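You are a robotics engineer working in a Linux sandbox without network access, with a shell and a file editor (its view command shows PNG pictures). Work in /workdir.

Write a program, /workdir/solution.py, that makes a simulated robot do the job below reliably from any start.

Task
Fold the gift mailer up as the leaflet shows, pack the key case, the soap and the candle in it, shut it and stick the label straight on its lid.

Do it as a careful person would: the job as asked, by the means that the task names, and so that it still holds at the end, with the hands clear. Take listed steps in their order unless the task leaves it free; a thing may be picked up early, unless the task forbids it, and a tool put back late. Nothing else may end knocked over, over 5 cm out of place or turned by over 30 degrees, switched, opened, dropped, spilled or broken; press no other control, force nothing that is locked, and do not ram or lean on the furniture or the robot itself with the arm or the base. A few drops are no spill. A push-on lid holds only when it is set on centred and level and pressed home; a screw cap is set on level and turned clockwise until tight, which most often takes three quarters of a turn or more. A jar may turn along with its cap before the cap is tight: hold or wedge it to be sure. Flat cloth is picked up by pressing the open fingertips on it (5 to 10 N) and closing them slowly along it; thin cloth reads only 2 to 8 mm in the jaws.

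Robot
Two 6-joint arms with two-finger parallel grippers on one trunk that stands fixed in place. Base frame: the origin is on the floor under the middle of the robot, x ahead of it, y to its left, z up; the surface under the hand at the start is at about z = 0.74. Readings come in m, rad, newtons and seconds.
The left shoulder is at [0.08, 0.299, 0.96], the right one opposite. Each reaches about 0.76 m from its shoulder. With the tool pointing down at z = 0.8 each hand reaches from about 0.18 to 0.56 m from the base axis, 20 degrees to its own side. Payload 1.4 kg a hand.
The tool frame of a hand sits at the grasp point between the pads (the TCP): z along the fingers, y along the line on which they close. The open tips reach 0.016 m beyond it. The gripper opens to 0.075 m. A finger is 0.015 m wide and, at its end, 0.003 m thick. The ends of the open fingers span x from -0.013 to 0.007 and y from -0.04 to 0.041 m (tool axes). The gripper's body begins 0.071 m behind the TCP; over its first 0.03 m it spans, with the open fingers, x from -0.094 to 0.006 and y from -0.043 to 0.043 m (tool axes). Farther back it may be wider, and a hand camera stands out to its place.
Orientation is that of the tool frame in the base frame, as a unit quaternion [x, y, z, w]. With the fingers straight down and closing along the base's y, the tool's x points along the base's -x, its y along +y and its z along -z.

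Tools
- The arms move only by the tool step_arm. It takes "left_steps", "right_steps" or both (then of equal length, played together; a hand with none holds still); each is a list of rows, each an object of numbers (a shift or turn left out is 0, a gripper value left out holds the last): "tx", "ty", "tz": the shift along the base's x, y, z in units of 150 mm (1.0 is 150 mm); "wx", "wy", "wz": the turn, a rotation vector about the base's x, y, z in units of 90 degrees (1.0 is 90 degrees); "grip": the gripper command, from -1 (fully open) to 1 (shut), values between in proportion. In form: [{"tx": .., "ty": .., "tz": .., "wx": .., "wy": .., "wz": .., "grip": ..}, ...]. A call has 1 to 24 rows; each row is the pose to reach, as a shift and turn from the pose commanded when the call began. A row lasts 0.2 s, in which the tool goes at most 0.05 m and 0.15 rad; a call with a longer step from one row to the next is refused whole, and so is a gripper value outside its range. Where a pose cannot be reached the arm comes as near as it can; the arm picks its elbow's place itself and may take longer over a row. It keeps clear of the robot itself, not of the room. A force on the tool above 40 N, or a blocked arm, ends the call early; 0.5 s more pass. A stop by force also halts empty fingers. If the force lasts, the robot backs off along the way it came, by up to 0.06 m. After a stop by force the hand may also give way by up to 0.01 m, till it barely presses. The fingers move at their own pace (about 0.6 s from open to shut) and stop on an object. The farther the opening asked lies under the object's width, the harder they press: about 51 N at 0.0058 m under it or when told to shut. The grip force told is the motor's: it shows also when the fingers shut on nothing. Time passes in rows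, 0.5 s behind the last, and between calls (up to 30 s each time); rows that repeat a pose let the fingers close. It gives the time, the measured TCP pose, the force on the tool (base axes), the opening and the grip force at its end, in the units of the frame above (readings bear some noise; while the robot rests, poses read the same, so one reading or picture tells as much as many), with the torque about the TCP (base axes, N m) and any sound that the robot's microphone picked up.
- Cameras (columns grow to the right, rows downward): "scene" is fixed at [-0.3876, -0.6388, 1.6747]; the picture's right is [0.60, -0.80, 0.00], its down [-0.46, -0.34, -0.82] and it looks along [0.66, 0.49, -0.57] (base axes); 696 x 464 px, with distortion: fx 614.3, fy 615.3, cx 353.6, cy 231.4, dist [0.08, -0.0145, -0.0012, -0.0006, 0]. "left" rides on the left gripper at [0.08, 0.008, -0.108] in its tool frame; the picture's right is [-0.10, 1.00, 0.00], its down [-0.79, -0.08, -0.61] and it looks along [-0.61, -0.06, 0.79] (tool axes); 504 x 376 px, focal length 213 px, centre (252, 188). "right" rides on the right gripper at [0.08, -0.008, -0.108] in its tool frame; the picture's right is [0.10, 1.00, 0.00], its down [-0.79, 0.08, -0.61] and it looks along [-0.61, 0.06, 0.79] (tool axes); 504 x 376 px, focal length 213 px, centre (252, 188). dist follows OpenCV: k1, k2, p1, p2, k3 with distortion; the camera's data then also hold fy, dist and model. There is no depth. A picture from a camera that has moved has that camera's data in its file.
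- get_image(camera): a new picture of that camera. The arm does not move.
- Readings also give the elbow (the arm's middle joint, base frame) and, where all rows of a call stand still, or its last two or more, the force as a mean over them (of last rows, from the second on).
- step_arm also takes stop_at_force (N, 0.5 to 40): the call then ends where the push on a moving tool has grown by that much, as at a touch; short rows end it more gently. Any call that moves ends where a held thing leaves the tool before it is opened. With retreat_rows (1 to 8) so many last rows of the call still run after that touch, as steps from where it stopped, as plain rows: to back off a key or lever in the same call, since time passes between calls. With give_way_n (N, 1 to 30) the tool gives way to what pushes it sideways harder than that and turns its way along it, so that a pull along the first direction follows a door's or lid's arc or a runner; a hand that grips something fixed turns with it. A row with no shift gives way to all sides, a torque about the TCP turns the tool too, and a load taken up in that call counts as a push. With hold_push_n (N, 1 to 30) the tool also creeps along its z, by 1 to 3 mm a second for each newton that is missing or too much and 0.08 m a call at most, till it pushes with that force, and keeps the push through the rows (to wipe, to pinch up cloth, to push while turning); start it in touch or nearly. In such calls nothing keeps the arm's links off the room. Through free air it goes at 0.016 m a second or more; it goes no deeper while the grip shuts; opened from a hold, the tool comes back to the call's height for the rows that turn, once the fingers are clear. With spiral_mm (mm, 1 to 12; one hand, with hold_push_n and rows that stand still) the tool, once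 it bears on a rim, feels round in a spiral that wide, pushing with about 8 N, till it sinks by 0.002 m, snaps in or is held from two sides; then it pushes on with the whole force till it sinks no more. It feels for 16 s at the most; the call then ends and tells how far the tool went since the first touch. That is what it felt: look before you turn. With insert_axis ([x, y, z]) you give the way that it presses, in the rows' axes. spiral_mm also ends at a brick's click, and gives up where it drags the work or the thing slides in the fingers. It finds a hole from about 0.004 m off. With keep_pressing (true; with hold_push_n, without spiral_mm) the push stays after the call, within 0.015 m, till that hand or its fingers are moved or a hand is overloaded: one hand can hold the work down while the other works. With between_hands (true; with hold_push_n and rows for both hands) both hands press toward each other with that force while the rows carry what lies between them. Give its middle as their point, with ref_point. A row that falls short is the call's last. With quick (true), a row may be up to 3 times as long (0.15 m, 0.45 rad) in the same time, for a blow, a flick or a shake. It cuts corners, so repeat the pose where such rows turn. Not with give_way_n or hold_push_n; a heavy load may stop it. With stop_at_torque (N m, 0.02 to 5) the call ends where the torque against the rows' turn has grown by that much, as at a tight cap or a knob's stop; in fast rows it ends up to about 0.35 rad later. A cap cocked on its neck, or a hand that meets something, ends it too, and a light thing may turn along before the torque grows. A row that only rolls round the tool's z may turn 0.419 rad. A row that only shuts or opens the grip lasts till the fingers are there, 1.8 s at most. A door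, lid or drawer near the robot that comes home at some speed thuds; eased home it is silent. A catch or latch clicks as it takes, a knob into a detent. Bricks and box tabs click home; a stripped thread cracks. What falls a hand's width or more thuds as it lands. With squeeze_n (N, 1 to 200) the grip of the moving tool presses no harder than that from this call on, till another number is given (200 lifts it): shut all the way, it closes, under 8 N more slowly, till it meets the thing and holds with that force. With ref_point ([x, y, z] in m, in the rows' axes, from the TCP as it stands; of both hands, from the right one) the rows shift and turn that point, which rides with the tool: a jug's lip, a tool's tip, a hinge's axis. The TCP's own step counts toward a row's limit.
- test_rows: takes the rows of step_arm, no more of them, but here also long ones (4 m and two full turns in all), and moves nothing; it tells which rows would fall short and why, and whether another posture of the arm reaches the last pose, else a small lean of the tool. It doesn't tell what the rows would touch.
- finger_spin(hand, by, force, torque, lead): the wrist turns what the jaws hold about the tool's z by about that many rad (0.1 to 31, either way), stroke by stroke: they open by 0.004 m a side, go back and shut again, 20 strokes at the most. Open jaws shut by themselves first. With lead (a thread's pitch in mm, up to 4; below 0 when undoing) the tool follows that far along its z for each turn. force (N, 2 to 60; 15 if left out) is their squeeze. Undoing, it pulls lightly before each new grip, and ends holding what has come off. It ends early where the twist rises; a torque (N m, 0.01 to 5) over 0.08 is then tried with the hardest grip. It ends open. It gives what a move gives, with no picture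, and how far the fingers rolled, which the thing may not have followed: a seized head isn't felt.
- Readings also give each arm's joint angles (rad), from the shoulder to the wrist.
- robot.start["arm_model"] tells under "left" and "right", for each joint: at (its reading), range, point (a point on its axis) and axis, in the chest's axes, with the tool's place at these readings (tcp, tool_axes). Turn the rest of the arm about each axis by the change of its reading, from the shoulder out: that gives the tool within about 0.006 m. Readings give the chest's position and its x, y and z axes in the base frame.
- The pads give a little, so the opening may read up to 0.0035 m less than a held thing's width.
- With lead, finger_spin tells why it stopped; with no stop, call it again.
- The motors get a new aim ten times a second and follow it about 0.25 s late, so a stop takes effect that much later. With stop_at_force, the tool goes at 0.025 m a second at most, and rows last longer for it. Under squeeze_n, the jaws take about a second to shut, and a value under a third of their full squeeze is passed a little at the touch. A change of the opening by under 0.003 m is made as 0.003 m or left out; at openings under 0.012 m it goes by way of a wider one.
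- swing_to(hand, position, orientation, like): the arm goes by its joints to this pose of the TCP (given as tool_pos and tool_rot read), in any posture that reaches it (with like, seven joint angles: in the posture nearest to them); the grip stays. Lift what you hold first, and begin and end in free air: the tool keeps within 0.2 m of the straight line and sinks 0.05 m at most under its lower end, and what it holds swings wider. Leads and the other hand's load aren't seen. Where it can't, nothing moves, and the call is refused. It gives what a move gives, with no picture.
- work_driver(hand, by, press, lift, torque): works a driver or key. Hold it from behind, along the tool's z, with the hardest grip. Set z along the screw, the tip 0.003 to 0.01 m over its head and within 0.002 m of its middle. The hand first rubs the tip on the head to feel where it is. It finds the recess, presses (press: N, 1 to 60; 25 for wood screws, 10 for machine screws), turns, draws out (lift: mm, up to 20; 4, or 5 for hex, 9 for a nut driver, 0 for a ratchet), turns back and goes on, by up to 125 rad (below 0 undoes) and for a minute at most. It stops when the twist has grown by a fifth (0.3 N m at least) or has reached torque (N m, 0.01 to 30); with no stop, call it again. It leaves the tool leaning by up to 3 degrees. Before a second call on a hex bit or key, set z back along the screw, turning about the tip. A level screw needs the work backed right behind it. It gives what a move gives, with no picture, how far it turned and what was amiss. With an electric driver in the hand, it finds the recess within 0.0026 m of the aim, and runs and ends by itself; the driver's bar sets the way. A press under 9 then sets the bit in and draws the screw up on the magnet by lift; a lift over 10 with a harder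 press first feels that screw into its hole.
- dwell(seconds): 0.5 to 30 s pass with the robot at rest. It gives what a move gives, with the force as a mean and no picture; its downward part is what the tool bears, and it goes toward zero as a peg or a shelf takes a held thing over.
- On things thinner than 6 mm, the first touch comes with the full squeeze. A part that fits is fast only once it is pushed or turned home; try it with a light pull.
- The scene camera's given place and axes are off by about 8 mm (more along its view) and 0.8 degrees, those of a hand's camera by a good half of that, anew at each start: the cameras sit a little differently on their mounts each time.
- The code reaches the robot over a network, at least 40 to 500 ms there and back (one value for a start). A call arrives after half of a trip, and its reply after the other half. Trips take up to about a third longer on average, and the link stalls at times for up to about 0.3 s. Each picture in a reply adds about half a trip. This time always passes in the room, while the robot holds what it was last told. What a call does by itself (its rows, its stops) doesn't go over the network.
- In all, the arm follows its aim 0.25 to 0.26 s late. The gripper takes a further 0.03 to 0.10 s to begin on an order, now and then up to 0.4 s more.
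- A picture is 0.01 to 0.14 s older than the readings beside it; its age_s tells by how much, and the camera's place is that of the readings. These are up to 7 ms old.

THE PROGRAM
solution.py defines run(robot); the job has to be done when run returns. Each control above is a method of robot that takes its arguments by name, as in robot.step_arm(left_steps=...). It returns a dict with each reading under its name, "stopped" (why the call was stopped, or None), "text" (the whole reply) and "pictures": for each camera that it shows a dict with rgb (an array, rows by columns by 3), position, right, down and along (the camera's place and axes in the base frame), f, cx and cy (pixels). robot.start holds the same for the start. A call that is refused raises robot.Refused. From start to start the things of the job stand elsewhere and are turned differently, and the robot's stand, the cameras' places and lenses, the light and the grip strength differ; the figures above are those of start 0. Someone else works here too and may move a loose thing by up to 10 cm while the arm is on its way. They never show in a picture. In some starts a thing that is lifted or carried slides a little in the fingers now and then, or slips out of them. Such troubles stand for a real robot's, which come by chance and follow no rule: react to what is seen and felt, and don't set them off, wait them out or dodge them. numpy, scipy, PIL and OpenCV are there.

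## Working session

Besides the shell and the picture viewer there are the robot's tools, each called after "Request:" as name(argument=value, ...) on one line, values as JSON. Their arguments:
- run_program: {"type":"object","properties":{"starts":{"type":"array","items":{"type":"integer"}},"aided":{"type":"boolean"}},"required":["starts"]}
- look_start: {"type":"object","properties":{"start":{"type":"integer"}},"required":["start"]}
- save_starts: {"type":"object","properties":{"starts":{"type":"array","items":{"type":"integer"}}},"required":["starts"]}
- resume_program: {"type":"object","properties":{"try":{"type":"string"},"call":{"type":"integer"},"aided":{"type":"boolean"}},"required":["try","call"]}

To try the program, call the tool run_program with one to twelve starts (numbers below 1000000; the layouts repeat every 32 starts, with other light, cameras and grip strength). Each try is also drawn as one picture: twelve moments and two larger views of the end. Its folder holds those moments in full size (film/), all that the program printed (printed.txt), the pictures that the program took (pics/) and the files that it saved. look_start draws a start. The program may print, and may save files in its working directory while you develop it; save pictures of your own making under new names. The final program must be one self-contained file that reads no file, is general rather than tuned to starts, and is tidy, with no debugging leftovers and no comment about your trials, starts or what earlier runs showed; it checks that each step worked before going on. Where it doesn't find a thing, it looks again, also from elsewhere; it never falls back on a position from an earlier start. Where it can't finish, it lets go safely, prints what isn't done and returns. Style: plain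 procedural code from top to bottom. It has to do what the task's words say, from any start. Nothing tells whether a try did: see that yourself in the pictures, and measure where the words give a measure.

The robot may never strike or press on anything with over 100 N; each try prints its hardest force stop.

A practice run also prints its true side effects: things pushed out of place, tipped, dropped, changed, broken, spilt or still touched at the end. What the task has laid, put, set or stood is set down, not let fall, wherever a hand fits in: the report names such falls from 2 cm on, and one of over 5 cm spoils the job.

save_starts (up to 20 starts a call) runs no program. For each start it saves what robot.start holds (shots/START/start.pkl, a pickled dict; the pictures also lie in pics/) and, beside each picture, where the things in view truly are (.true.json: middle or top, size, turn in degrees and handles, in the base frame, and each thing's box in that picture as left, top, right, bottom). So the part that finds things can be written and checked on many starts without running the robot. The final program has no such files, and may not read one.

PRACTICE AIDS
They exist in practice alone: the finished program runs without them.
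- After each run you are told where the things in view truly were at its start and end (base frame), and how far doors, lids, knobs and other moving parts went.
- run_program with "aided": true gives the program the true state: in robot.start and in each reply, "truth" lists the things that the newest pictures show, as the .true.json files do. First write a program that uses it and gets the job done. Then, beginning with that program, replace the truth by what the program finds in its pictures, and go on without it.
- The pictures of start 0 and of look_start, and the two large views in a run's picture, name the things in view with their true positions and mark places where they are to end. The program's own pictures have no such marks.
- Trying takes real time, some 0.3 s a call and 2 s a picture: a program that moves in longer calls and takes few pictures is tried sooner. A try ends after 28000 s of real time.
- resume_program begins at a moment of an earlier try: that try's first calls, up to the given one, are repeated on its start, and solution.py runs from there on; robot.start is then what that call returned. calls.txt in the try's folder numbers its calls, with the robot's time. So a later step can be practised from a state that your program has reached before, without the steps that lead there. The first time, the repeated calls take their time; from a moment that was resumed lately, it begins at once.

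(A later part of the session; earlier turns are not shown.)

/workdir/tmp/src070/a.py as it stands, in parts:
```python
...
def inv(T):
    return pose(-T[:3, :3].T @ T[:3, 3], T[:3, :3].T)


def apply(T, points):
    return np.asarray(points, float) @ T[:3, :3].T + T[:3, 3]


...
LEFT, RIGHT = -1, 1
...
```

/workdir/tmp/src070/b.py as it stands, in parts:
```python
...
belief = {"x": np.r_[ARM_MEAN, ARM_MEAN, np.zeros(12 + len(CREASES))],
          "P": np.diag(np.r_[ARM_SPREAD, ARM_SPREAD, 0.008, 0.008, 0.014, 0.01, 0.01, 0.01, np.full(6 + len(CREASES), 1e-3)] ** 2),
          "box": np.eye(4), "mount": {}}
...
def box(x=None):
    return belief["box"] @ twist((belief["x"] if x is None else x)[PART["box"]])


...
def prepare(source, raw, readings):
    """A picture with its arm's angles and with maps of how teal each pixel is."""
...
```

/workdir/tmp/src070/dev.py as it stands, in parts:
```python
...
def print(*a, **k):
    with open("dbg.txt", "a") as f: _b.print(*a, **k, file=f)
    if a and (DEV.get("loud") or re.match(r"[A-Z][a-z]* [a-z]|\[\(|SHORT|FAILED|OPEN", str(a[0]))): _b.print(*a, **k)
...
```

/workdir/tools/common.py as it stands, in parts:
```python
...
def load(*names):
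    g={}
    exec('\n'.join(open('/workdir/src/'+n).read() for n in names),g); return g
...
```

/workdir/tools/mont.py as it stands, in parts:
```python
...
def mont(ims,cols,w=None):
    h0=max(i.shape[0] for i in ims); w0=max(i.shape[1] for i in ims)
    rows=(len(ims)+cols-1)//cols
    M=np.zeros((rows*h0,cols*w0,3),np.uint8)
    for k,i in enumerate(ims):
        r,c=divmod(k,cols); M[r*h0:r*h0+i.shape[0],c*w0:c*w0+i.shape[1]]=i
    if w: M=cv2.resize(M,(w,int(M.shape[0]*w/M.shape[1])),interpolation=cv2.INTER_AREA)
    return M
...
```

Request:
run_program(starts=[204,205,206,207,208,209,210,211,212,213,214,215], aided=true)

```text
start 204: the program ran to its end; ended at 1130 s after 545 calls; force stops 0; side effects: none; picture: runs/070_start204/film.png
truly, at the start (base frame, m): gift mailer middle [0.516, 0.061, 0.741], turned 56.0 degrees; key case middle [0.411, 0.34, 0.748], turned 39.0 degrees; gift mailer inside top [0.512, 0.063, 0.743], turned 56.0 degrees; soap middle [0.561, 0.443, 0.748], turned 36.0 degrees; candle middle [0.639, 0.347, 0.749], turned -111.0 degrees; label middle [0.511, -0.317, 0.815], turned -113.0 degrees; gift mailer tuck flap middle [0.308, 0.202, 0.741], turned to -0.0 degrees (shut 90.0, open 0.0); gift mailer lid middle [0.375, 0.156, 0.741], turned to -0.0 degrees (shut 90.0, open 0.0); gift mailer left lid wing middle [0.318, 0.071, 0.741], turned to 0.0 degrees (shut 90.0, open 0.0); gift mailer right lid wing middle [0.433, 0.241, 0.741], turned to 0.0 degrees (shut 90.0, open 0.0); gift mailer left back ear middle [0.385, 0.019, 0.741], turned to 0.0 degrees (shut 90.0, open 0.0); gift mailer left inner wall middle [0.405, -0.103, 0.741], turned to -0.0 degrees (shut 90.0, open 0.0); gift mailer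 left wall top middle [0.425, -0.072, 0.741], turned to -0.0 degrees (shut 90.0, open 0.0); gift mailer back wall middle [0.444, 0.109, 0.741], turned to -0.0 degrees (shut 90.0, open 0.0); gift mailer left outer wall middle [0.447, -0.041, 0.741], turned to -0.0 degrees (shut 90.0, open 0.0); gift mailer right back ear middle [0.506, 0.197, 0.741], turned to 0.0 degrees (shut 90.0, open 0.0)
truly, at the end (base frame, m): label middle [0.445, 0.038, 0.81], turned -59.0 degrees; gift mailer left wall top middle [0.388, 0.13, 0.81], turned to 91.2 degrees (shut 90.0, open 0.0); label feeder middle [0.546, -0.332, 0.777], turned -113.0 degrees; gift mailer left outer wall middle [0.387, 0.133, 0.776], turned to 89.6 degrees (shut 90.0, open 0.0)
truly, parts that move: gift mailer tuck flap turns from 90 (shut) to 0 (open) degrees: -0 at the start, -0 to 114.6 on the way, 88.1 at the end; gift mailer lid turns from 90 (shut) to 0 (open) degrees: -0 at the start, -8.8 to 91.5 on the way, 91.5 at the end; gift mailer left lid wing turns from 90 (shut) to 0 (open) degrees: 0 at the start, -0.4 to 172 on the way, 102.5 at the end; gift mailer right lid wing turns from 90 (shut) to 0 (open) degrees: 0 at the start, 0 to 172 on the way, 103.1 at the end; gift mailer left back ear turns from 90 (shut) to 0 (open) degrees: 0 at the start, -62.6 to 172 on the way, 90 at the end; gift mailer left inner wall turns from 90 (shut) to 0 (open) degrees: -0 at the start, -2.2 to 110.7 on the way, 88 at the end; gift mailer left wall top turns from 90 (shut) to 0 (open) degrees: -0 at the start, -2 to 98.9 on the way, 91.2 at the end; gift mailer back wall turns from 90 (shut) to 0 (open) degrees: -0 at the start, -0 to 96.7 on the way, 91.1 at the end
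The mailer is folded, packed, shut and labelled.

start 205: the program ran to its end; ended at 816 s after 458 calls; force stops 0; side effects: none; picture: runs/070_start205/film.png
truly, at the start (base frame, m): gift mailer middle [0.387, 0.0, 0.741], turned -65.0 degrees; key case middle [0.411, 0.332, 0.748], turned 5.0 degrees; gift mailer inside top [0.391, 0.001, 0.743], turned -65.0 degrees; soap middle [0.641, 0.354, 0.748], turned -138.0 degrees; candle middle [0.594, 0.242, 0.749], turned 72.0 degrees; label middle [0.397, -0.33, 0.815], turned -115.0 degrees; gift mailer left inner wall middle [0.303, 0.179, 0.741], turned to -0.0 degrees (shut 90.0, open 0.0); gift mailer left wall top middle [0.318, 0.145, 0.741], turned to -0.0 degrees (shut 90.0, open 0.0); label feeder middle [0.432, -0.346, 0.777], turned -115.0 degrees; gift mailer left back ear middle [0.418, 0.133, 0.741], turned to 0.0 degrees (shut 90.0, open 0.0); gift mailer left outer wall middle [0.335, 0.111, 0.741], turned to -0.0 degrees (shut 90.0, open 0.0); gift mailer left lid wing middle [0.497, 0.165, 0.741], turned to 0.0 degrees (shut 90.0, open 0.0); gift mailer left front ear middle [0.265, 0.061, 0.741], turned to -0.0 degrees (shut 90.0, open 0.0); gift mailer back wall middle [0.465, 0.036, 0.741], turned to -0.0 degrees (shut 90.0, open 0.0); gift mailer lid middle [0.541, 0.072, 0.741], turned to -0.0 degrees (shut 90.0, open 0.0); gift mailer tuck flap middle [0.614, 0.107, 0.741], turned to -0.0 degrees (shut 90.0, open 0.0)
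truly, at the end (base frame, m): label middle [0.453, 0.044, 0.81], turned -66.0 degrees; label feeder middle [0.432, -0.346, 0.777], turned -115.0 degrees
truly, parts that move: gift mailer left inner wall turns from 90 (shut) to 0 (open) degrees: -0 at the start, -2.1 to 109.8 on the way, 87.9 at the end; gift mailer left wall top turns from 90 (shut) to 0 (open) degrees: -0 at the start, -1.9 to 98.7 on the way, 91.4 at the end; gift mailer left back ear turns from 90 (shut) to 0 (open) degrees: 0 at the start, -52.7 to 172 on the way, 89.9 at the end; gift mailer left outer wall turns from 90 (shut) to 0 (open) degrees: -0 at the start, -2.1 to 90.6 on the way, 89.6 at the end; gift mailer left lid wing turns from 90 (shut) to 0 (open) degrees: 0 at the start, 0 to 172 on the way, 102.4 at the end; gift mailer left front ear turns from 90 (shut) to 0 (open) degrees: -0 at the start, -0 to 172 on the way, 90 at the end; gift mailer back wall turns from 90 (shut) to 0 (open) degrees: -0 at the start, -0.1 to 97 on the way, 91.1 at the end; gift mailer lid turns from 90 (shut) to 0 (open) degrees: -0 at the start, -9.7 to 91.5 on the way, 91.5 at the end
The mailer is folded, packed, shut and labelled.

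start 206: the program ran to its end; ended at 783 s after 449 calls; force stops 0; side effects: none; picture: runs/070_start206/film.png
truly, at the start (base frame, m): gift mailer middle [0.403, -0.046, 0.741], turned -108.0 degrees; key case middle [0.521, 0.32, 0.748], turned -33.0 degrees; gift mailer inside top [0.407, -0.048, 0.743], turned -108.0 degrees; soap middle [0.334, 0.28, 0.748], turned 174.0 degrees; candle middle [0.573, 0.096, 0.749], turned 165.0 degrees; label middle [0.491, -0.334, 0.815], turned -66.0 degrees; gift mailer right front ear middle [0.289, -0.122, 0.741], turned to -0.0 degrees (shut 90.0, open 0.0); gift mailer left front ear middle [0.356, 0.082, 0.741], turned to -0.0 degrees (shut 90.0, open 0.0); gift mailer right outer wall middle [0.365, -0.163, 0.741], turned to -0.0 degrees (shut 90.0, open 0.0); gift mailer front wall middle [0.321, -0.02, 0.741], turned to 0.0 degrees (shut 90.0, open 0.0); gift mailer right wall top middle [0.353, -0.199, 0.741], turned to -0.0 degrees (shut 90.0, open 0.0); gift mailer right inner wall middle [0.341, -0.234, 0.741], turned to -0.0 degrees (shut 90.0, open 0.0); gift mailer left outer wall middle [0.441, 0.071, 0.741], turned to -0.0 degrees (shut 90.0, open 0.0); gift mailer left wall top middle [0.453, 0.107, 0.741], turned to -0.0 degrees (shut 90.0, open 0.0); gift mailer right back ear middle [0.45, -0.175, 0.741], turned to 0.0 degrees (shut 90.0, open 0.0); gift mailer left inner wall middle [0.464, 0.142, 0.741], turned to -0.0 degrees (shut 90.0, open 0.0)
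truly, at the end (base frame, m): label middle [0.439, 0.043, 0.81], turned -63.0 degrees; label feeder middle [0.526, -0.319, 0.777], turned -66.0 degrees; gift mailer left wall top middle [0.389, 0.137, 0.81], turned to 92.0 degrees (shut 90.0, open 0.0); gift mailer left outer wall middle [0.387, 0.14, 0.776], turned to 89.6 degrees (shut 90.0, open 0.0); gift mailer left inner wall middle [0.391, 0.134, 0.777], turned to 87.4 degrees (shut 90.0, open 0.0)
truly, parts that move: gift mailer right front ear turns from 90 (shut) to 0 (open) degrees: -0 at the start, -0 to 171.9 on the way, 89.5 at the end; gift mailer left front ear turns from 90 (shut) to 0 (open) degrees: -0 at the start, -0 to 172 on the way, 89.5 at the end; gift mailer right outer wall turns from 90 (shut) to 0 (open) degrees: -0 at the start, -1.5 to 90.5 on the way, 89.6 at the end; gift mailer front wall turns from 90 (shut) to 0 (open) degrees: 0 at the start, -7 to 89.6 on the way, 89.3 at the end; gift mailer right wall top turns from 90 (shut) to 0 (open) degrees: -0 at the start, -0 to 98.6 on the way, 91.8 at the end; gift mailer right inner wall turns from 90 (shut) to 0 (open) degrees: -0 at the start, -0 to 106.6 on the way, 87.6 at the end; gift mailer left outer wall turns from 90 (shut) to 0 (open) degrees: -0 at the start, -1.4 to 90.7 on the way, 89.6 at the end; gift mailer left wall top turns from 90 (shut) to 0 (open) degrees: -0 at the start, -2.2 to 94.7 on the way, 92 at the end
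The mailer is folded, packed, shut and labelled.

start 207: the program ran to its end; ended at 942 s after 457 calls; force stops 0; side effects: none; picture: runs/070_start207/film.png
truly, at the start (base frame, m): gift mailer middle [0.358, 0.109, 0.741], turned -122.0 degrees; key case middle [0.294, 0.474, 0.748], turned 132.0 degrees; gift mailer inside top [0.362, 0.107, 0.743], turned -122.0 degrees; soap middle [0.353, 0.351, 0.748], turned 12.0 degrees; candle middle [0.544, 0.344, 0.749], turned -167.0 degrees; label middle [0.463, -0.249, 0.815], turned -119.0 degrees; label feeder middle [0.496, -0.267, 0.777], turned -119.0 degrees; gift mailer left front ear middle [0.343, 0.245, 0.741], turned to -0.0 degrees (shut 90.0, open 0.0); gift mailer front wall middle [0.285, 0.154, 0.741], turned to 0.0 degrees (shut 90.0, open 0.0); gift mailer left outer wall middle [0.423, 0.214, 0.741], turned to -0.0 degrees (shut 90.0, open 0.0); gift mailer left wall top middle [0.443, 0.246, 0.741], turned to -0.0 degrees (shut 90.0, open 0.0); gift mailer left inner wall middle [0.462, 0.277, 0.741], turned to -0.0 degrees (shut 90.0, open 0.0); gift mailer right front ear middle [0.23, 0.062, 0.741], turned to -0.0 degrees (shut 90.0, open 0.0); gift mailer left back ear middle [0.487, 0.156, 0.741], turned to 0.0 degrees (shut 90.0, open 0.0); gift mailer right inner wall middle [0.254, -0.059, 0.741], turned to -0.0 degrees (shut 90.0, open 0.0); gift mailer back wall middle [0.432, 0.064, 0.741], turned to -0.0 degrees (shut 90.0, open 0.0)
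truly, at the end (base frame, m): label middle [0.451, 0.099, 0.81], turned -63.0 degrees; gift mailer left wall top middle [0.403, 0.194, 0.81], turned to 92.1 degrees (shut 90.0, open 0.0); gift mailer left outer wall middle [0.401, 0.197, 0.776], turned to 89.6 degrees (shut 90.0, open 0.0); gift mailer left inner wall middle [0.405, 0.19, 0.777], turned to 87.3 degrees (shut 90.0, open 0.0); cream table lamp middle [0.41, -0.75, 0.777], turned -90.0 degrees; label feeder middle [0.496, -0.267, 0.777], turned -119.0 degrees; gift mailer lid middle [0.442, 0.118, 0.808], turned to 91.5 degrees (shut 90.0, open 0.0)
truly, parts that move: gift mailer left front ear turns from 90 (shut) to 0 (open) degrees: -0 at the start, -0 to 172 on the way, 89.6 at the end; gift mailer front wall turns from 90 (shut) to 0 (open) degrees: 0 at the start, -3.6 to 89.6 on the way, 89.3 at the end; gift mailer left outer wall turns from 90 (shut) to 0 (open) degrees: -0 at the start, -1.2 to 90.7 on the way, 89.6 at the end; gift mailer left wall top turns from 90 (shut) to 0 (open) degrees: -0 at the start, -2.3 to 98.4 on the way, 92.1 at the end; gift mailer left inner wall turns from 90 (shut) to 0 (open) degrees: -0 at the start, -2.5 to 110.7 on the way, 87.3 at the end; gift mailer right front ear turns from 90 (shut) to 0 (open) degrees: -0 at the start, -0 to 172 on the way, 89.5 at the end; gift mailer left back ear turns from 90 (shut) to 0 (open) degrees: 0 at the start, -43.3 to 171.6 on the way, 89.6 at the end; gift mailer right inner wall turns from 90 (shut) to 0 (open) degrees: -0 at the start, -0 to 109.8 on the way, 86.8 at the end
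The mailer is folded, packed, shut and labelled.

start 208: the program ran to its end; ended at 876 s after 482 calls; force stops 0; side effects: none; picture: runs/070_start208/film.png
truly, at the start (base frame, m): gift mailer middle [0.463, -0.096, 0.741], turned 30.0 degrees; key case middle [0.395, 0.369, 0.748], turned 85.0 degrees; gift mailer inside top [0.461, -0.093, 0.743], turned 30.0 degrees; soap middle [0.601, 0.339, 0.748], turned 111.0 degrees; candle middle [0.446, 0.258, 0.749], turned -54.0 degrees; label middle [0.383, -0.355, 0.815], turned -90.0 degrees; gift mailer left back ear middle [0.327, -0.078, 0.741], turned to 0.0 degrees (shut 90.0, open 0.0); gift mailer left lid wing middle [0.289, -0.001, 0.741], turned to 0.0 degrees (shut 90.0, open 0.0); gift mailer left outer wall middle [0.357, -0.158, 0.741], turned to -0.0 degrees (shut 90.0, open 0.0); gift mailer left wall top middle [0.324, -0.177, 0.741], turned to -0.0 degrees (shut 90.0, open 0.0); gift mailer back wall middle [0.419, -0.022, 0.741], turned to -0.0 degrees (shut 90.0, open 0.0); gift mailer left inner wall middle [0.292, -0.196, 0.741], turned to -0.0 degrees (shut 90.0, open 0.0); gift mailer lid middle [0.377, 0.051, 0.741], turned to -0.0 degrees (shut 90.0, open 0.0); gift mailer left front ear middle [0.413, -0.223, 0.741], turned to -0.0 degrees (shut 90.0, open 0.0); gift mailer tuck flap middle [0.336, 0.121, 0.741], turned to -0.0 degrees (shut 90.0, open 0.0); gift mailer front wall middle [0.506, -0.17, 0.741], turned to 0.0 degrees (shut 90.0, open 0.0)
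truly, at the end (base frame, m): label middle [0.449, 0.047, 0.81], turned -63.0 degrees; label feeder middle [0.421, -0.355, 0.777], turned -90.0 degrees; gift mailer left wall top middle [0.399, 0.14, 0.81], turned to 91.5 degrees (shut 90.0, open 0.0); gift mailer left outer wall middle [0.398, 0.143, 0.776], turned to 89.6 degrees (shut 90.0, open 0.0); gift mailer left inner wall middle [0.401, 0.137, 0.777], turned to 87.9 degrees (shut 90.0, open 0.0)
truly, parts that move: gift mailer left back ear turns from 90 (shut) to 0 (open) degrees: 0 at the start, -35.6 to 172 on the way, 89.8 at the end; gift mailer left lid wing turns from 90 (shut) to 0 (open) degrees: 0 at the start, 0 to 172 on the way, 102.5 at the end; gift mailer left outer wall turns from 90 (shut) to 0 (open) degrees: -0 at the start, -1.5 to 90.8 on the way, 89.6 at the end; gift mailer left wall top turns from 90 (shut) to 0 (open) degrees: -0 at the start, -1.9 to 94.5 on the way, 91.5 at the end; gift mailer back wall turns from 90 (shut) to 0 (open) degrees: -0 at the start, -0.1 to 97.2 on the way, 91.1 at the end; gift mailer left inner wall turns from 90 (shut) to 0 (open) degrees: -0 at the start, -2.1 to 111.3 on the way, 87.9 at the end; gift mailer lid turns from 90 (shut) to 0 (open) degrees: -0 at the start, -8.6 to 91.5 on the way, 91.5 at the end; gift mailer left front ear turns from 90 (shut) to 0 (open) degrees: -0 at the start, -0 to 172 on the way, 89.6 at the end
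The mailer is folded, packed, shut and labelled.

start 209: the program ran to its end; ended at 1005 s after 487 calls; force stops 0; side effects: none; picture: runs/070_start209/film.png
truly, at the start (base frame, m): gift mailer middle [0.468, 0.063, 0.741], turned -139.0 degrees; key case middle [0.522, 0.274, 0.748], turned 30.0 degrees; gift mailer inside top [0.47, 0.06, 0.743], turned -139.0 degrees; soap middle [0.443, 0.378, 0.748], turned 22.0 degrees; candle middle [0.413, 0.268, 0.749], turned 1.0 degrees; label middle [0.446, -0.336, 0.815], turned -95.0 degrees; gift mailer right inner wall middle [0.318, -0.066, 0.741], turned to -0.0 degrees (shut 90.0, open 0.0); gift mailer right wall top middle [0.346, -0.042, 0.741], turned to -0.0 degrees (shut 90.0, open 0.0); gift mailer right outer wall middle [0.375, -0.018, 0.741], turned to -0.0 degrees (shut 90.0, open 0.0); gift mailer right front ear middle [0.331, 0.056, 0.741], turned to -0.0 degrees (shut 90.0, open 0.0); gift mailer right back ear middle [0.442, -0.071, 0.741], turned to 0.0 degrees (shut 90.0, open 0.0); gift mailer front wall middle [0.412, 0.128, 0.741], turned to 0.0 degrees (shut 90.0, open 0.0); gift mailer right lid wing middle [0.501, -0.132, 0.741], turned to 0.0 degrees (shut 90.0, open 0.0); gift mailer back wall middle [0.524, -0.002, 0.741], turned to -0.0 degrees (shut 90.0, open 0.0); gift mailer lid middle [0.579, -0.066, 0.741], turned to -0.0 degrees (shut 90.0, open 0.0); gift mailer left front ear middle [0.494, 0.197, 0.741], turned to -0.0 degrees (shut 90.0, open 0.0)
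truly, at the end (base frame, m): label middle [0.436, 0.038, 0.81], turned -58.0 degrees; label feeder middle [0.484, -0.339, 0.777], turned -95.0 degrees
truly, parts that move: gift mailer right inner wall turns from 90 (shut) to 0 (open) degrees: -0 at the start, -0 to 110 on the way, 87.4 at the end; gift mailer right wall top turns from 90 (shut) to 0 (open) degrees: -0 at the start, -0 to 99.1 on the way, 92 at the end; gift mailer right outer wall turns from 90 (shut) to 0 (open) degrees: -0 at the start, -1.4 to 90.6 on the way, 89.6 at the end; gift mailer right front ear turns from 90 (shut) to 0 (open) degrees: -0 at the start, -0 to 172 on the way, 89.5 at the end; gift mailer right back ear turns from 90 (shut) to 0 (open) degrees: 0 at the start, -24.7 to 171.1 on the way, 89.5 at the end; gift mailer front wall turns from 90 (shut) to 0 (open) degrees: 0 at the start, -4.7 to 89.6 on the way, 89.3 at the end; gift mailer right lid wing turns from 90 (shut) to 0 (open) degrees: 0 at the start, 0 to 172 on the way, 103.1 at the end; gift mailer back wall turns from 90 (shut) to 0 (open) degrees: -0 at the start, -0 to 97.7 on the way, 91.1 at the end
The mailer is folded, packed, shut and labelled.

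start 210: the program ran to its end; ended at 753 s after 448 calls; force stops 0; side effects: none; picture: runs/070_start210/film.png
truly, at the start (base frame, m): gift mailer middle [0.457, -0.085, 0.741], turned -44.0 degrees; key case middle [0.525, 0.188, 0.748], turned -87.0 degrees; gift mailer inside top [0.46, -0.082, 0.743], turned -44.0 degrees; soap middle [0.395, 0.202, 0.748], turned -121.0 degrees; candle middle [0.408, 0.318, 0.749], turned 171.0 degrees; label middle [0.521, -0.437, 0.815], turned -88.0 degrees; gift mailer front wall middle [0.397, -0.146, 0.741], turned to 0.0 degrees (shut 90.0, open 0.0); gift mailer left inner wall middle [0.315, 0.053, 0.741], turned to -0.0 degrees (shut 90.0, open 0.0); gift mailer left wall top middle [0.342, 0.027, 0.741], turned to -0.0 degrees (shut 90.0, open 0.0); gift mailer left front ear middle [0.321, -0.07, 0.741], turned to -0.0 degrees (shut 90.0, open 0.0); gift mailer left outer wall middle [0.369, 0.001, 0.741], turned to -0.0 degrees (shut 90.0, open 0.0); gift mailer right front ear middle [0.475, -0.221, 0.741], turned to -0.0 degrees (shut 90.0, open 0.0); gift mailer left back ear middle [0.439, 0.051, 0.741], turned to 0.0 degrees (shut 90.0, open 0.0); gift mailer right outer wall middle [0.545, -0.171, 0.741], turned to -0.0 degrees (shut 90.0, open 0.0); gift mailer left lid wing middle [0.502, 0.108, 0.741], turned to 0.0 degrees (shut 90.0, open 0.0); gift mailer back wall middle [0.517, -0.024, 0.741], turned to -0.0 degrees (shut 90.0, open 0.0)
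truly, at the end (base frame, m): label middle [0.45, 0.048, 0.81], turned -63.0 degrees; label feeder middle [0.558, -0.435, 0.777], turned -88.0 degrees; gift mailer left wall top middle [0.401, 0.141, 0.81], turned to 92.6 degrees (shut 90.0, open 0.0); gift mailer left outer wall middle [0.399, 0.144, 0.776], turned to 89.6 degrees (shut 90.0, open 0.0); gift mailer left lid wing middle [0.409, 0.13, 0.784], turned to 102.3 degrees (shut 90.0, open 0.0)
truly, parts that move: gift mailer front wall turns from 90 (shut) to 0 (open) degrees: 0 at the start, -2.7 to 89.8 on the way, 89.3 at the end; gift mailer left inner wall turns from 90 (shut) to 0 (open) degrees: -0 at the start, -2.6 to 107.1 on the way, 86.7 at the end; gift mailer left wall top turns from 90 (shut) to 0 (open) degrees: -0 at the start, -2.4 to 98.9 on the way, 92.6 at the end; gift mailer left front ear turns from 90 (shut) to 0 (open) degrees: -0 at the start, -0 to 172 on the way, 90 at the end; gift mailer left outer wall turns from 90 (shut) to 0 (open) degrees: -0 at the start, -1.6 to 90.5 on the way, 89.6 at the end; gift mailer right front ear turns from 90 (shut) to 0 (open) degrees: -0 at the start, -0 to 172 on the way, 89.5 at the end; gift mailer left back ear turns from 90 (shut) to 0 (open) degrees: 0 at the start, -51.3 to 172 on the way, 89.5 at the end; gift mailer right outer wall turns from 90 (shut) to 0 (open) degrees: -0 at the start, -1.2 to 90.5 on the way, 89.6 at the end
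The mailer is folded, packed, shut and labelled.

start 211: the program ran to its end; ended at 966 s after 495 calls; force stops 0; side effects: none; picture: runs/070_start211/film.png
truly, at the start (base frame, m): gift mailer middle [0.361, 0.072, 0.741], turned -133.0 degrees; key case middle [0.305, 0.404, 0.748], turned 79.0 degrees; gift mailer inside top [0.364, 0.069, 0.743], turned -133.0 degrees; soap middle [0.299, 0.292, 0.748], turned -121.0 degrees; candle middle [0.564, 0.305, 0.749], turned -82.0 degrees; label middle [0.45, -0.268, 0.815], turned -59.0 degrees; gift mailer left front ear middle [0.373, 0.208, 0.741], turned to -0.0 degrees (shut 90.0, open 0.0); gift mailer right outer wall middle [0.277, -0.018, 0.741], turned to -0.0 degrees (shut 90.0, open 0.0); gift mailer right wall top middle [0.251, -0.046, 0.741], turned to -0.0 degrees (shut 90.0, open 0.0); gift mailer right inner wall middle [0.226, -0.073, 0.741], turned to -0.0 degrees (shut 90.0, open 0.0); gift mailer front wall middle [0.298, 0.13, 0.741], turned to 0.0 degrees (shut 90.0, open 0.0); gift mailer right back ear middle [0.35, -0.064, 0.741], turned to 0.0 degrees (shut 90.0, open 0.0); gift mailer right front ear middle [0.226, 0.051, 0.741], turned to -0.0 degrees (shut 90.0, open 0.0); gift mailer left outer wall middle [0.445, 0.162, 0.741], turned to -0.0 degrees (shut 90.0, open 0.0); gift mailer left wall top middle [0.471, 0.19, 0.741], turned to -0.0 degrees (shut 90.0, open 0.0); gift mailer back wall middle [0.424, 0.013, 0.741], turned to -0.0 degrees (shut 90.0, open 0.0)
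truly, at the end (base frame, m): label middle [0.452, 0.123, 0.81], turned -60.0 degrees; gift mailer left wall top middle [0.399, 0.214, 0.81], turned to 92.3 degrees (shut 90.0, open 0.0); gift mailer left outer wall middle [0.397, 0.217, 0.776], turned to 89.6 degrees (shut 90.0, open 0.0); gift mailer left inner wall middle [0.4, 0.21, 0.777], turned to 87.1 degrees (shut 90.0, open 0.0); label feeder middle [0.483, -0.249, 0.777], turned -59.0 degrees; gift mailer lid middle [0.441, 0.14, 0.808], turned to 91.5 degrees (shut 90.0, open 0.0); cream table lamp middle [0.46, -0.75, 0.777], turned -90.0 degrees; gift mailer front wall middle [0.395, 0.114, 0.776], turned to 89.3 degrees (shut 90.0, open 0.0); gift mailer tuck flap middle [0.398, 0.115, 0.775], turned to 88.1 degrees (shut 90.0, open 0.0); gift mailer back wall middle [0.485, 0.165, 0.776], turned to 91.1 degrees (shut 90.0, open 0.0)
truly, parts that move: gift mailer left front ear turns from 90 (shut) to 0 (open) degrees: -0 at the start, -0 to 172 on the way, 90 at the end; gift mailer right outer wall turns from 90 (shut) to 0 (open) degrees: -0 at the start, -1.4 to 90.6 on the way, 89.6 at the end; gift mailer right wall top turns from 90 (shut) to 0 (open) degrees: -0 at the start, -0 to 99 on the way, 92.6 at the end; gift mailer right inner wall turns from 90 (shut) to 0 (open) degrees: -0 at the start, -0 to 109.8 on the way, 86.8 at the end; gift mailer front wall turns from 90 (shut) to 0 (open) degrees: 0 at the start, -4.1 to 89.6 on the way, 89.3 at the end; gift mailer right back ear turns from 90 (shut) to 0 (open) degrees: 0 at the start, -25.9 to 169.6 on the way, 90 at the end; gift mailer right front ear turns from 90 (shut) to 0 (open) degrees: -0 at the start, -0 to 172 on the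 way, 89.5 at the end; gift mailer left outer wall turns from 90 (shut) to 0 (open) degrees: -0 at the start, -1.3 to 90.6 on the way, 89.6 at the end
The mailer is folded, packed, shut and labelled.

start 212: the program ran to its end; ended at 787 s after 436 calls; force stops 0; side effects: none; picture: runs/070_start212/film.png
truly, at the start (base frame, m): gift mailer middle [0.398, -0.003, 0.741], turned -112.0 degrees; key case middle [0.644, 0.333, 0.748], turned 51.0 degrees; gift mailer inside top [0.402, -0.004, 0.743], turned -112.0 degrees; soap middle [0.573, 0.223, 0.748], turned -123.0 degrees; candle middle [0.351, 0.306, 0.749], turned -173.0 degrees; label middle [0.383, -0.386, 0.815], turned -112.0 degrees; gift mailer right front ear middle [0.279, -0.07, 0.741], turned to -0.0 degrees (shut 90.0, open 0.0); gift mailer right outer wall middle [0.352, -0.117, 0.741], turned to -0.0 degrees (shut 90.0, open 0.0); gift mailer right wall top middle [0.337, -0.152, 0.741], turned to -0.0 degrees (shut 90.0, open 0.0); gift mailer front wall middle [0.319, 0.03, 0.741], turned to 0.0 degrees (shut 90.0, open 0.0); gift mailer right inner wall middle [0.323, -0.186, 0.741], turned to -0.0 degrees (shut 90.0, open 0.0); gift mailer right back ear middle [0.436, -0.134, 0.741], turned to 0.0 degrees (shut 90.0, open 0.0); gift mailer back wall middle [0.478, -0.035, 0.741], turned to -0.0 degrees (shut 90.0, open 0.0); gift mailer left front ear middle [0.361, 0.129, 0.741], turned to -0.0 degrees (shut 90.0, open 0.0); gift mailer right lid wing middle [0.517, -0.162, 0.741], turned to 0.0 degrees (shut 90.0, open 0.0); gift mailer left outer wall middle [0.445, 0.111, 0.741], turned to -0.0 degrees (shut 90.0, open 0.0)
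truly, at the end (base frame, m): label middle [0.454, 0.042, 0.81], turned -67.0 degrees; label feeder middle [0.418, -0.4, 0.777], turned -112.0 degrees; gift mailer left wall top middle [0.41, 0.139, 0.81], turned to 92.3 degrees (shut 90.0, open 0.0); gift mailer left outer wall middle [0.409, 0.142, 0.776], turned to 89.6 degrees (shut 90.0, open 0.0); gift mailer left lid wing middle [0.418, 0.128, 0.784], turned to 102.4 degrees (shut 90.0, open 0.0)
truly, parts that move: gift mailer right front ear turns from 90 (shut) to 0 (open) degrees: -0 at the start, -0 to 172 on the way, 89.5 at the end; gift mailer right outer wall turns from 90 (shut) to 0 (open) degrees: -0 at the start, -1.4 to 90.5 on the way, 89.6 at the end; gift mailer right wall top turns from 90 (shut) to 0 (open) degrees: -0 at the start, -0 to 99 on the way, 92.4 at the end; gift mailer front wall turns from 90 (shut) to 0 (open) degrees: 0 at the start, -3.2 to 89.6 on the way, 89.3 at the end; gift mailer right inner wall turns from 90 (shut) to 0 (open) degrees: -0 at the start, -0 to 99.3 on the way, 87 at the end; gift mailer right back ear turns from 90 (shut) to 0 (open) degrees: 0 at the start, -14.8 to 162.4 on the way, 89.5 at the end; gift mailer back wall turns from 90 (shut) to 0 (open) degrees: -0 at the start, -0 to 96.5 on the way, 91.1 at the end; gift mailer left front ear turns from 90 (shut) to 0 (open) degrees: -0 at the start, -0 to 171.9 on the way, 89.5 at the end
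The mailer is folded, packed, shut and labelled.

start 213: the program ran to its end; ended at 761 s after 429 calls; force stops 0; side effects: none; picture: runs/070_start213/film.png
truly, at the start (base frame, m): gift mailer middle [0.354, -0.015, 0.741], turned -85.0 degrees; key case middle [0.286, 0.32, 0.748], turned 12.0 degrees; gift mailer inside top [0.358, -0.015, 0.743], turned -85.0 degrees; soap middle [0.503, 0.262, 0.748], turned -178.0 degrees; candle middle [0.386, 0.45, 0.749], turned 45.0 degrees; label middle [0.471, -0.338, 0.815], turned -76.0 degrees; gift mailer front wall middle [0.269, -0.022, 0.741], turned to 0.0 degrees (shut 90.0, open 0.0); gift mailer left inner wall middle [0.338, 0.182, 0.741], turned to -0.0 degrees (shut 90.0, open 0.0); gift mailer left wall top middle [0.341, 0.145, 0.741], turned to -0.0 degrees (shut 90.0, open 0.0); gift mailer right front ear middle [0.279, -0.129, 0.741], turned to -0.0 degrees (shut 90.0, open 0.0); gift mailer left front ear middle [0.261, 0.086, 0.741], turned to -0.0 degrees (shut 90.0, open 0.0); gift mailer left outer wall middle [0.344, 0.108, 0.741], turned to -0.0 degrees (shut 90.0, open 0.0); gift mailer right outer wall middle [0.364, -0.138, 0.741], turned to -0.0 degrees (shut 90.0, open 0.0); gift mailer back wall middle [0.44, -0.008, 0.741], turned to -0.0 degrees (shut 90.0, open 0.0); gift mailer left back ear middle [0.43, 0.099, 0.741], turned to 0.0 degrees (shut 90.0, open 0.0); gift mailer right wall top middle [0.367, -0.175, 0.741], turned to -0.0 degrees (shut 90.0, open 0.0)
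truly, at the end (base frame, m): label middle [0.453, 0.039, 0.81], turned -65.0 degrees; label feeder middle [0.508, -0.329, 0.777], turned -76.0 degrees; cream table lamp middle [0.41, -0.75, 0.777], turned -90.0 degrees; gift mailer left wall top middle [0.407, 0.134, 0.81], turned to 90.9 degrees (shut 90.0, open 0.0); gift mailer left outer wall middle [0.405, 0.137, 0.776], turned to 89.6 degrees (shut 90.0, open 0.0); gift mailer left inner wall middle [0.408, 0.131, 0.777], turned to 88.5 degrees (shut 90.0, open 0.0)
truly, parts that move: gift mailer front wall turns from 90 (shut) to 0 (open) degrees: 0 at the start, -8.9 to 89.6 on the way, 89.3 at the end; gift mailer left inner wall turns from 90 (shut) to 0 (open) degrees: -0 at the start, -2.2 to 110.4 on the way, 88.5 at the end; gift mailer left wall top turns from 90 (shut) to 0 (open) degrees: -0 at the start, -2 to 94.3 on the way, 90.9 at the end; gift mailer right front ear turns from 90 (shut) to 0 (open) degrees: -0 at the start, -0 to 172 on the way, 89.5 at the end; gift mailer left front ear turns from 90 (shut) to 0 (open) degrees: -0 at the start, -0 to 172 on the way, 89.8 at the end; gift mailer left outer wall turns from 90 (shut) to 0 (open) degrees: -0 at the start, -1.3 to 90.7 on the way, 89.6 at the end; gift mailer right outer wall turns from 90 (shut) to 0 (open) degrees: -0 at the start, -1.4 to 90.5 on the way, 89.6 at the end; gift mailer back wall turns from 90 (shut) to 0 (open) degrees: -0 at the start, -0.1 to 96 on the way, 91.1 at the end
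The mailer is folded, packed, shut and labelled.

start 214: the program ran to its end; ended at 841 s after 433 calls; force stops 0; side effects: none; picture: runs/070_start214/film.png
truly, at the start (base frame, m): gift mailer middle [0.424, -0.115, 0.741], turned -84.0 degrees; key case middle [0.311, 0.151, 0.748], turned -135.0 degrees; gift mailer inside top [0.428, -0.115, 0.743], turned -84.0 degrees; soap middle [0.307, 0.279, 0.748], turned -88.0 degrees; candle middle [0.451, 0.224, 0.749], turned -50.0 degrees; label middle [0.447, -0.43, 0.815], turned -99.0 degrees; gift mailer front wall middle [0.339, -0.123, 0.741], turned to 0.0 degrees (shut 90.0, open 0.0); gift mailer right front ear middle [0.35, -0.231, 0.741], turned to -0.0 degrees (shut 90.0, open 0.0); gift mailer left front ear middle [0.329, -0.016, 0.741], turned to -0.0 degrees (shut 90.0, open 0.0); gift mailer right outer wall middle [0.436, -0.238, 0.741], turned to -0.0 degrees (shut 90.0, open 0.0); gift mailer right wall top middle [0.439, -0.275, 0.741], turned to -0.0 degrees (shut 90.0, open 0.0); gift mailer left outer wall middle [0.412, 0.007, 0.741], turned to -0.0 degrees (shut 90.0, open 0.0); gift mailer right inner wall middle [0.443, -0.312, 0.741], turned to -0.0 degrees (shut 90.0, open 0.0); gift mailer back wall middle [0.51, -0.107, 0.741], turned to -0.0 degrees (shut 90.0, open 0.0); gift mailer left wall top middle [0.408, 0.045, 0.741], turned to -0.0 degrees (shut 90.0, open 0.0); gift mailer right back ear middle [0.518, -0.214, 0.741], turned to 0.0 degrees (shut 90.0, open 0.0)
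truly, at the end (base frame, m): label middle [0.452, 0.05, 0.81], turned -64.0 degrees; label feeder middle [0.484, -0.436, 0.777], turned -99.0 degrees; gift mailer left wall top middle [0.402, 0.144, 0.81], turned to 92.6 degrees (shut 90.0, open 0.0); gift mailer left outer wall middle [0.4, 0.147, 0.776], turned to 89.6 degrees (shut 90.0, open 0.0); gift mailer left lid wing middle [0.41, 0.133, 0.784], turned to 102.4 degrees (shut 90.0, open 0.0)
truly, parts that move: gift mailer front wall turns from 90 (shut) to 0 (open) degrees: 0 at the start, -5.8 to 89.6 on the way, 89.3 at the end; gift mailer right front ear turns from 90 (shut) to 0 (open) degrees: -0 at the start, -0 to 172 on the way, 89.5 at the end; gift mailer left front ear turns from 90 (shut) to 0 (open) degrees: -0 at the start, -5.6 to 172 on the way, 89.7 at the end; gift mailer right outer wall turns from 90 (shut) to 0 (open) degrees: -0 at the start, -1.4 to 90.5 on the way, 89.6 at the end; gift mailer right wall top turns from 90 (shut) to 0 (open) degrees: -0 at the start, -0 to 99 on the way, 92.8 at the end; gift mailer left outer wall turns from 90 (shut) to 0 (open) degrees: -0 at the start, -1.4 to 90.6 on the way, 89.6 at the end; gift mailer right inner wall turns from 90 (shut) to 0 (open) degrees: -0 at the start, -0 to 106.7 on the way, 86.6 at the end; gift mailer back wall turns from 90 (shut) to 0 (open) degrees: -0 at the start, -0 to 96.8 on the way, 91.1 at the end
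The mailer is folded, packed, shut and labelled.

start 215: the program ran to its end; ended at 771 s after 435 calls; force stops 0; side effects: none; picture: runs/070_start215/film.png
truly, at the start (base frame, m): gift mailer middle [0.378, 0.056, 0.741], turned -115.0 degrees; key case middle [0.343, 0.363, 0.748], turned -119.0 degrees; gift mailer inside top [0.382, 0.054, 0.743], turned -115.0 degrees; soap middle [0.447, 0.462, 0.748], turned 143.0 degrees; candle middle [0.515, 0.32, 0.749], turned 93.0 degrees; label middle [0.417, -0.253, 0.815], turned -74.0 degrees; gift mailer right front ear middle [0.256, -0.006, 0.741], turned to -0.0 degrees (shut 90.0, open 0.0); gift mailer right outer wall middle [0.326, -0.056, 0.741], turned to -0.0 degrees (shut 90.0, open 0.0); gift mailer right wall top middle [0.31, -0.09, 0.741], turned to -0.0 degrees (shut 90.0, open 0.0); gift mailer right inner wall middle [0.294, -0.123, 0.741], turned to -0.0 degrees (shut 90.0, open 0.0); gift mailer left front ear middle [0.348, 0.189, 0.741], turned to -0.0 degrees (shut 90.0, open 0.0); gift mailer front wall middle [0.301, 0.092, 0.741], turned to 0.0 degrees (shut 90.0, open 0.0); gift mailer right back ear middle [0.409, -0.078, 0.741], turned to 0.0 degrees (shut 90.0, open 0.0); gift mailer left inner wall middle [0.463, 0.235, 0.741], turned to -0.0 degrees (shut 90.0, open 0.0); gift mailer left wall top middle [0.447, 0.201, 0.741], turned to -0.0 degrees (shut 90.0, open 0.0); gift mailer left outer wall middle [0.431, 0.167, 0.741], turned to -0.0 degrees (shut 90.0, open 0.0)
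truly, at the end (base frame, m): label middle [0.46, 0.117, 0.81], turned -58.0 degrees; gift mailer left wall top middle [0.402, 0.207, 0.81], turned to 91.9 degrees (shut 90.0, open 0.0); label feeder middle [0.453, -0.242, 0.777], turned -74.0 degrees; gift mailer left inner wall middle [0.404, 0.204, 0.777], turned to 87.5 degrees (shut 90.0, open 0.0); cream table lamp middle [0.46, -0.7, 0.777], turned -90.0 degrees; gift mailer lid middle [0.448, 0.135, 0.808], turned to 91.5 degrees (shut 90.0, open 0.0); gift mailer front wall middle [0.404, 0.107, 0.776], turned to 89.3 degrees (shut 90.0, open 0.0); gift mailer tuck flap middle [0.406, 0.109, 0.775], turned to 88.1 degrees (shut 90.0, open 0.0)
truly, parts that move: gift mailer right front ear turns from 90 (shut) to 0 (open) degrees: -0 at the start, -0 to 172 on the way, 89.5 at the end; gift mailer right outer wall turns from 90 (shut) to 0 (open) degrees: -0 at the start, -1.3 to 90.5 on the way, 89.6 at the end; gift mailer right wall top turns from 90 (shut) to 0 (open) degrees: -0 at the start, -0 to 98.2 on the way, 91.9 at the end; gift mailer right inner wall turns from 90 (shut) to 0 (open) degrees: -0 at the start, -0 to 111.1 on the way, 87.5 at the end; gift mailer left front ear turns from 90 (shut) to 0 (open) degrees: -0 at the start, -0 to 172 on the way, 89.5 at the end; gift mailer front wall turns from 90 (shut) to 0 (open) degrees: 0 at the start, -3.6 to 89.6 on the way, 89.3 at the end; gift mailer right back ear turns from 90 (shut) to 0 (open) degrees: 0 at the start, -24.9 to 172 on the way, 89.8 at the end; gift mailer left inner wall turns from 90 (shut) to 0 (open) degrees: -0 at the start, -2.4 to 109.3 on the way, 87.5 at the end
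The mailer is folded, packed, shut and labelled.
```

```bash
cd /workdir; for d in runs/070_start*; do echo -n "${d: -3} "; grep -h -o -E "IN [0-9.]+ (\[[^]]*\]|False)" $d/dbg.txt | tr -s ' ' | tr '\n' ' '; grep -h -E "^<(89|90|91) [0-9-]+ 11" $d/dbg.txt | sed 's/ shut.*//; s/ 10[0-9]?\? 10[0-9]?\?//g' | tr '\n' ' '; grep -h -o "seen .* end (array([^)]*), [-0-9]*" $d/dbg.txt | tr -s ' ' | sed 's/end (array//'; done; grep -c "left the" runs/070_start*/dbg.txt | tr '\n' ' '; grep -h -o "STOP [0-9]*" runs/070_start*/dbg.txt | wc -l
```

```text
204 IN 0.74 [-1. -1.] IN 0.38 [ 6. -0.] IN 0.58 [2. 4.] <91 48 11 90 90?> P12.9/8<69 90 90> 9N P10.2/5<77 90 90> 20N P8.7/30<78 90 90> 24N P8.7/30HEARD click <80 90 90> 18N <94> 15N rolled [2 6 -0|1 -0 0] ba=89/93 lt=94/90 rbe=-17/-27 fr=90 <91 48 11 89 89?> STOP 327 stopped in row 9 (right hand): P12.3/8<69 89 89> 9N P10.2/4HEARD click <83 89 89> 18N <94> 16N rolled [2 5 -0|0 0 -0] ba=89 li=86/90 lo=90 lt=94/90 fr=89 ri=85/90 rt=94/90 rfe=90 <90 2 115> <45 110> <56 111> <65 103> <65 106> <71 104> <92 88> seen 2 2 ([ 6., 4., -1.]), -1
205 IN 0.68 [-1. 1.] IN 0.22 False IN 0.63 [ 1. -2.] <90 47 11 89 89?> P12.8/5<70 89 89> 4N P9.0/20<72 89 89> 20N P9.0/28<78 89 89> 23N HEARD click P9.0/31<80 89 89> -0N <94> 17N rolled [2 -1 -0|1 0 -0] li=85/90 lo=90 lt=94/90 rfe=90 fr=89 ba=89/94 li=-3/-6 ro=90 ri=85/90 rt=94/90 <90 2 115> <45 115> <62 113> <67 111> <64 107> <75 102> <92 88> seen 2 2 ([ 4., -1., -2.]), 0
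206 IN 0.77 [-3. 0.] IN 0.26 False IN 0.46 [ 3. -0.] <91 45 11 89 84> P9.9/6<80 88 85> 19N HEARD click P9.1/20<81 89 88> -0N <95> 17N rolled [-2 -8 -0|1 0 0] rbe=-11 fr=89 ba=89/92 li=85/90 lt=95/90 <90 46 11 88 89?> P13.3/6<69 88 89?> 6N P8.7/28HEARD click <80 88 89?> 18N <94> 17N rolled [-3 -8 0|1 0 -0] rfe=90 ri=85/90 rt=94/90 fr=89 ba=89 li=85/90 lo=90 lt=94/90 <90 2 115> <39 115> <57 111> <63 103> <62 107> <68 105> <92 88> seen 1 2 ([-4., -5., -1.]), -1
207 IN 0.69 [1. 1.] IN 0.13 False IN 0.51 [-0. -3.] <91 47 11 88 86> STOP 163 stopped in row 9 (left hand):  P9.1/19<71 87 87> 19N P8.8/22<71 86 87> 20N P8.8/27<77 86 87> 22N P9.1/11HEARD click <80 86 87> 16N <94> 22N rolled [1 -1 0|1 -0 0] fr=88 lfe=90 li=85/90 ba=89/92 rbe=-13 <90 44 11 88 89?> STOP 228 stopped in row 9 (right hand): P11.9/6<69 88 89?> 4N P8.8/22<71 88 89?> 19N P8.8/27<78 88 89?> 21N HEARD click P9.1/17<91 89 89?> 0N <94> 18N NOFIT 256 rolled [0 -2 0|1 -0 0] fr=89 lfe=90 li=86/90 lo=90 lt=94/90 ba=89 rfe=90 ri=85/90 <90 3 115> <42 115> <56 115> <62 111> STOP 394 stopped in row 6 (left hand):  <61 108> <68 105> <92 88> seen 2 2 ([ 2., 1., -2.]), 0
208 IN 0.71 [-4. -1.] IN 0.10 False IN 0.55 [ 1. -2.] <91 47 11 88 84> P14.0/8<70 88 85> 10N P8.6/43HEARD click <80 88 88> 14N <94> 16N rolled [0 -2 -0|1 0 0] lfe=90 ba=89 rbe=-11 fr=88 <90 45 11 89 89?> STOP 271 stopped in row 9 (right hand): P10.1/8HEARD click <80 89 89?> 9N <94> 20N rolled [1 -3 -0|1 0 -0] lfe=90 li=85/90 lo=90 lt=94/90 ba=89 rt=94/90 fr=89 rfe=90 ri=85/90 <90 4 115> <41 115> <55 114> <63 111> <64 106> <68 105> <92 88> seen 1 3 ([ 1., -1., -1.]), -1
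209 IN 0.69 [-3. 0.] IN 0.00 False IN 0.32 False IN 0.59 [-0. -0.] <91 48 11 88 90?> STOP 199 stopped in row 9 (left hand):  P9.1/12HEARD click <80 88 88> 13N <94> 18N rolled [-0 -1 -0|1 -0 0] fr=89/86 ba=89/94 rbe=-15 li=85/90 <91 47 11 89 89?> STOP 249 stopped in row 9 (right hand): P9.2/10HEARD click <80 89 89> 17N <94> 16N rolled [-0 0 -0|1 -0 -0] fr=89 ba=89 lo=90 rfe=90 ri=85/90 ro=90 rt=94/90 li=86/90 lt=94/90 <90 3 115> <42 115> <56 115> <65 103> <69 105> <72 103> <92 88> seen 2 2 ([ 1., -0., -1.]), 0
210 IN 0.76 [-0. -0.] IN 0.17 False IN 0.51 [-0. -3.] <90 46 11 89 88?> STOP 176 stopped in row 9 (left hand):  P12.4/7<69 90 87> 6N P8.9/28<79 89 87> 23N HEARD click P8.9/28<80 89 88> 0N <94> 17N rolled [0 -4 -0|1 -0 0] fr=90 ba=89/94 lt=94/90 rbe=-15/-30 <90 48 11 89 89?> P13.2/7<69 89 89> 8N P8.6/46HEARD click <80 89 89> 9N <94> 19N rolled [-2 -3 0|1 0 0] fr=89 rfe=90 ba=89 li=86/90 lo=90 lt=94/90 ro=90 ri=85/90 rt=94/90 <90 2 115> <41 115> <56 113> <65 103> <67 106> <70 104> <92 88> seen 2 2 ([-2., -2., -2.]), -1
211 IN 0.65 [1. 1.] IN 0.15 False IN 0.60 [-2. -4.] <91 46 11 89 88?> STOP 204 stopped in row 10 (left hand): P10.7/5<70 88 88> -0N P10.1/5<79 88 88> 26N HEARD click P9.4/7<84 88 88> 0N <94> 22N rolled [1 -2 0|1 -0 -0] fr=89 li=85/90 lt=94/90 ba=89/93 rbe=-15/-20 <90 3 115> <43 115> <56 112> <66 103> <69 105> <74 102> <92 88> seen 1 1 ([ 0., 2., -1.]), 1
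212 IN 0.74 [-0. -0.] IN 0.19 False IN 0.48 [-0. -0.] <90 2 115> <48 113> <58 112> <65 103> <63 107> <70 104> <92 88> seen 1 2 ([ 0., 1., -1.]), -1
213 IN 0.68 [-0. -0.] IN 0.18 False IN 0.60 [-0. -0.] <91 44 11 89 83> STOP 152 stopped in row 10 (left hand): P8.8/7HEARD click <80 88 85> 11N <94> 20N rolled [1 -0 0|0 0 0] li=85/90 lt=94/90 fr=89 ba=88/92 li=1/-5 rbe=-10 <90 45 11 89 89?> STOP 204 stopped in row 8 (right hand): P11.2/5<70 89 89> 6N P8.8/22<74 88 89> 23N P8.8/25<78 88 89> 22N HEARD click P9.2/12<83 89 89> -0N <94> 20N rolled [1 1 -0|1 0 -0] li=86/90 lo=90 lt=94/90 rfe=90 ri=85/90 ro=90 rt=94/90 fr=89 ba=89 li=-3 <90 4 115> <44 115> <58 115> <64 113> STOP 364 stopped in row 4 (left hand):  <59 108> <68 105> <92 88> seen 2 2 ([ 2., 2., -2.]), -1
214 IN 0.70 [-3. 0.] IN 0.19 False IN 0.61 [-0. -0.] <91 46 11 88 91?> P13.4/7<70 88 90> 7N P9.0/21HEARD click <80 88 90> 14N <94> 18N rolled [-1 -2 -0|1 -0 0] fr=88 ba=90/94 lfe=90 lt=94/90 rbe=-18/-30 <90 46 11 88 90?> P13.7/7<70 88 90?> 7N P8.7/32<79 88 90?> 21N HEARD click P8.7/30<80 88 90?> -0N <94> 18N rolled [-2 -1 0|2 0 0] fr=89 rfe=90 ri=85/90 ba=89/93 li=-3 lfe=90 li=85/90 lo=90 lt=94/90 <90 4 115> <44 115> <59 103> <68 103> <76 101> <78 100> <92 88> seen 1 2 ([-0., 2., -1.]), -1
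215 IN 0.71 [1. 1.] IN 0.16 False IN 0.59 [-1. -2.] <90 45 11 88 91?> STOP 156 stopped in row 9 (left hand):  P9.2/8HEARD click <80 87 88> 11N <94> 22N rolled [-0 -3 -0|1 -0 1] lfe=90 fr=88 ba=89/93 rbe=-15 <90 44 11 89 89?> STOP 206 stopped in row 9 (right hand): P11.2/5<70 89 89?> 7N P8.8/22<70 88 89?> 19N P8.8/19<71 88 89?> 19N HEARD click P9.2/11<84 89 89?> 1N <94> 20N rolled [0 -2 0|1 -0 -0] lfe=89 li=86/90 lo=90 lt=94/90 ri=85/90 fr=89 ba=89 li=-3 rfe=90 <90 3 115> <46 111> <56 112> <64 103> <64 107> <67 106> <92 88> seen 3 2 ([ 0., 2., -2.]), 0
runs/070_start204/dbg.txt:0 runs/070_start205/dbg.txt:0 runs/070_start206/dbg.txt:0 runs/070_start207/dbg.txt:0 runs/070_start208/dbg.txt:0 runs/070_start209/dbg.txt:0 runs/070_start210/dbg.txt:0 runs/070_start211/dbg.txt:0 runs/070_start212/dbg.txt:0 runs/070_start213/dbg.txt:0 runs/070_start214/dbg.txt:0 runs/070_start215/dbg.txt:0 19
```

```bash
cd /workdir; cat > tmp/s18.py <<'E'
import sys,glob; sys.path.insert(0,'/workdir/tools')
from common import *
from mont import mont
import builtins
g=load('a.py','b.py','c.py','d.py','g.py','dev.py');globals().update({k:v for k,v in g.items() if not k.startswith('__')});print=builtins.print
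DATA=[]
for run in sorted(glob.glob('/workdir/runs/070_start*')):
    L,M,n0=pickle.load(open(run+'/log.pkl','rb'))
    n,(st,b,dv)=M['packed'];belief.update(b)
    out=[]
    for i in range(M['rolled2'][0],n):
        if L[i][2]=='left' and L[i-1][0]=='step_arm':
            last=L[i-1][1]; p=apply(inv(box()),last['left_tool_pos'])
            if abs(p[0])<0.05 and abs(p[1])<0.05 and 0.12<p[2]<0.17:
                pic=prepare(LEFT,L[i][1]['pictures']['left'],last)
                if out and out[-1][0]>i-3: continue
                out.append((i,pic))
    DATA.append((run[-3:],b,[p for _,p in out]))
pickle.dump(DATA,open('/workdir/tmp/inbox.pkl','wb'))
ims=[]
for name,b,pics in DATA[:6]:
    for p in pics[:3]: ims.append(cv2.convertScaleAbs(p['rgb'][20:230,130:390,::-1],alpha=1.3))
cv2.imwrite('/workdir/tmp/m.png',mont(ims,6)); print([len(d[2]) for d in DATA])
E
python3 tmp/s18.py
```

```text
[3, 3, 3, 3, 3, 4, 3, 3, 3, 3, 3, 3]
```

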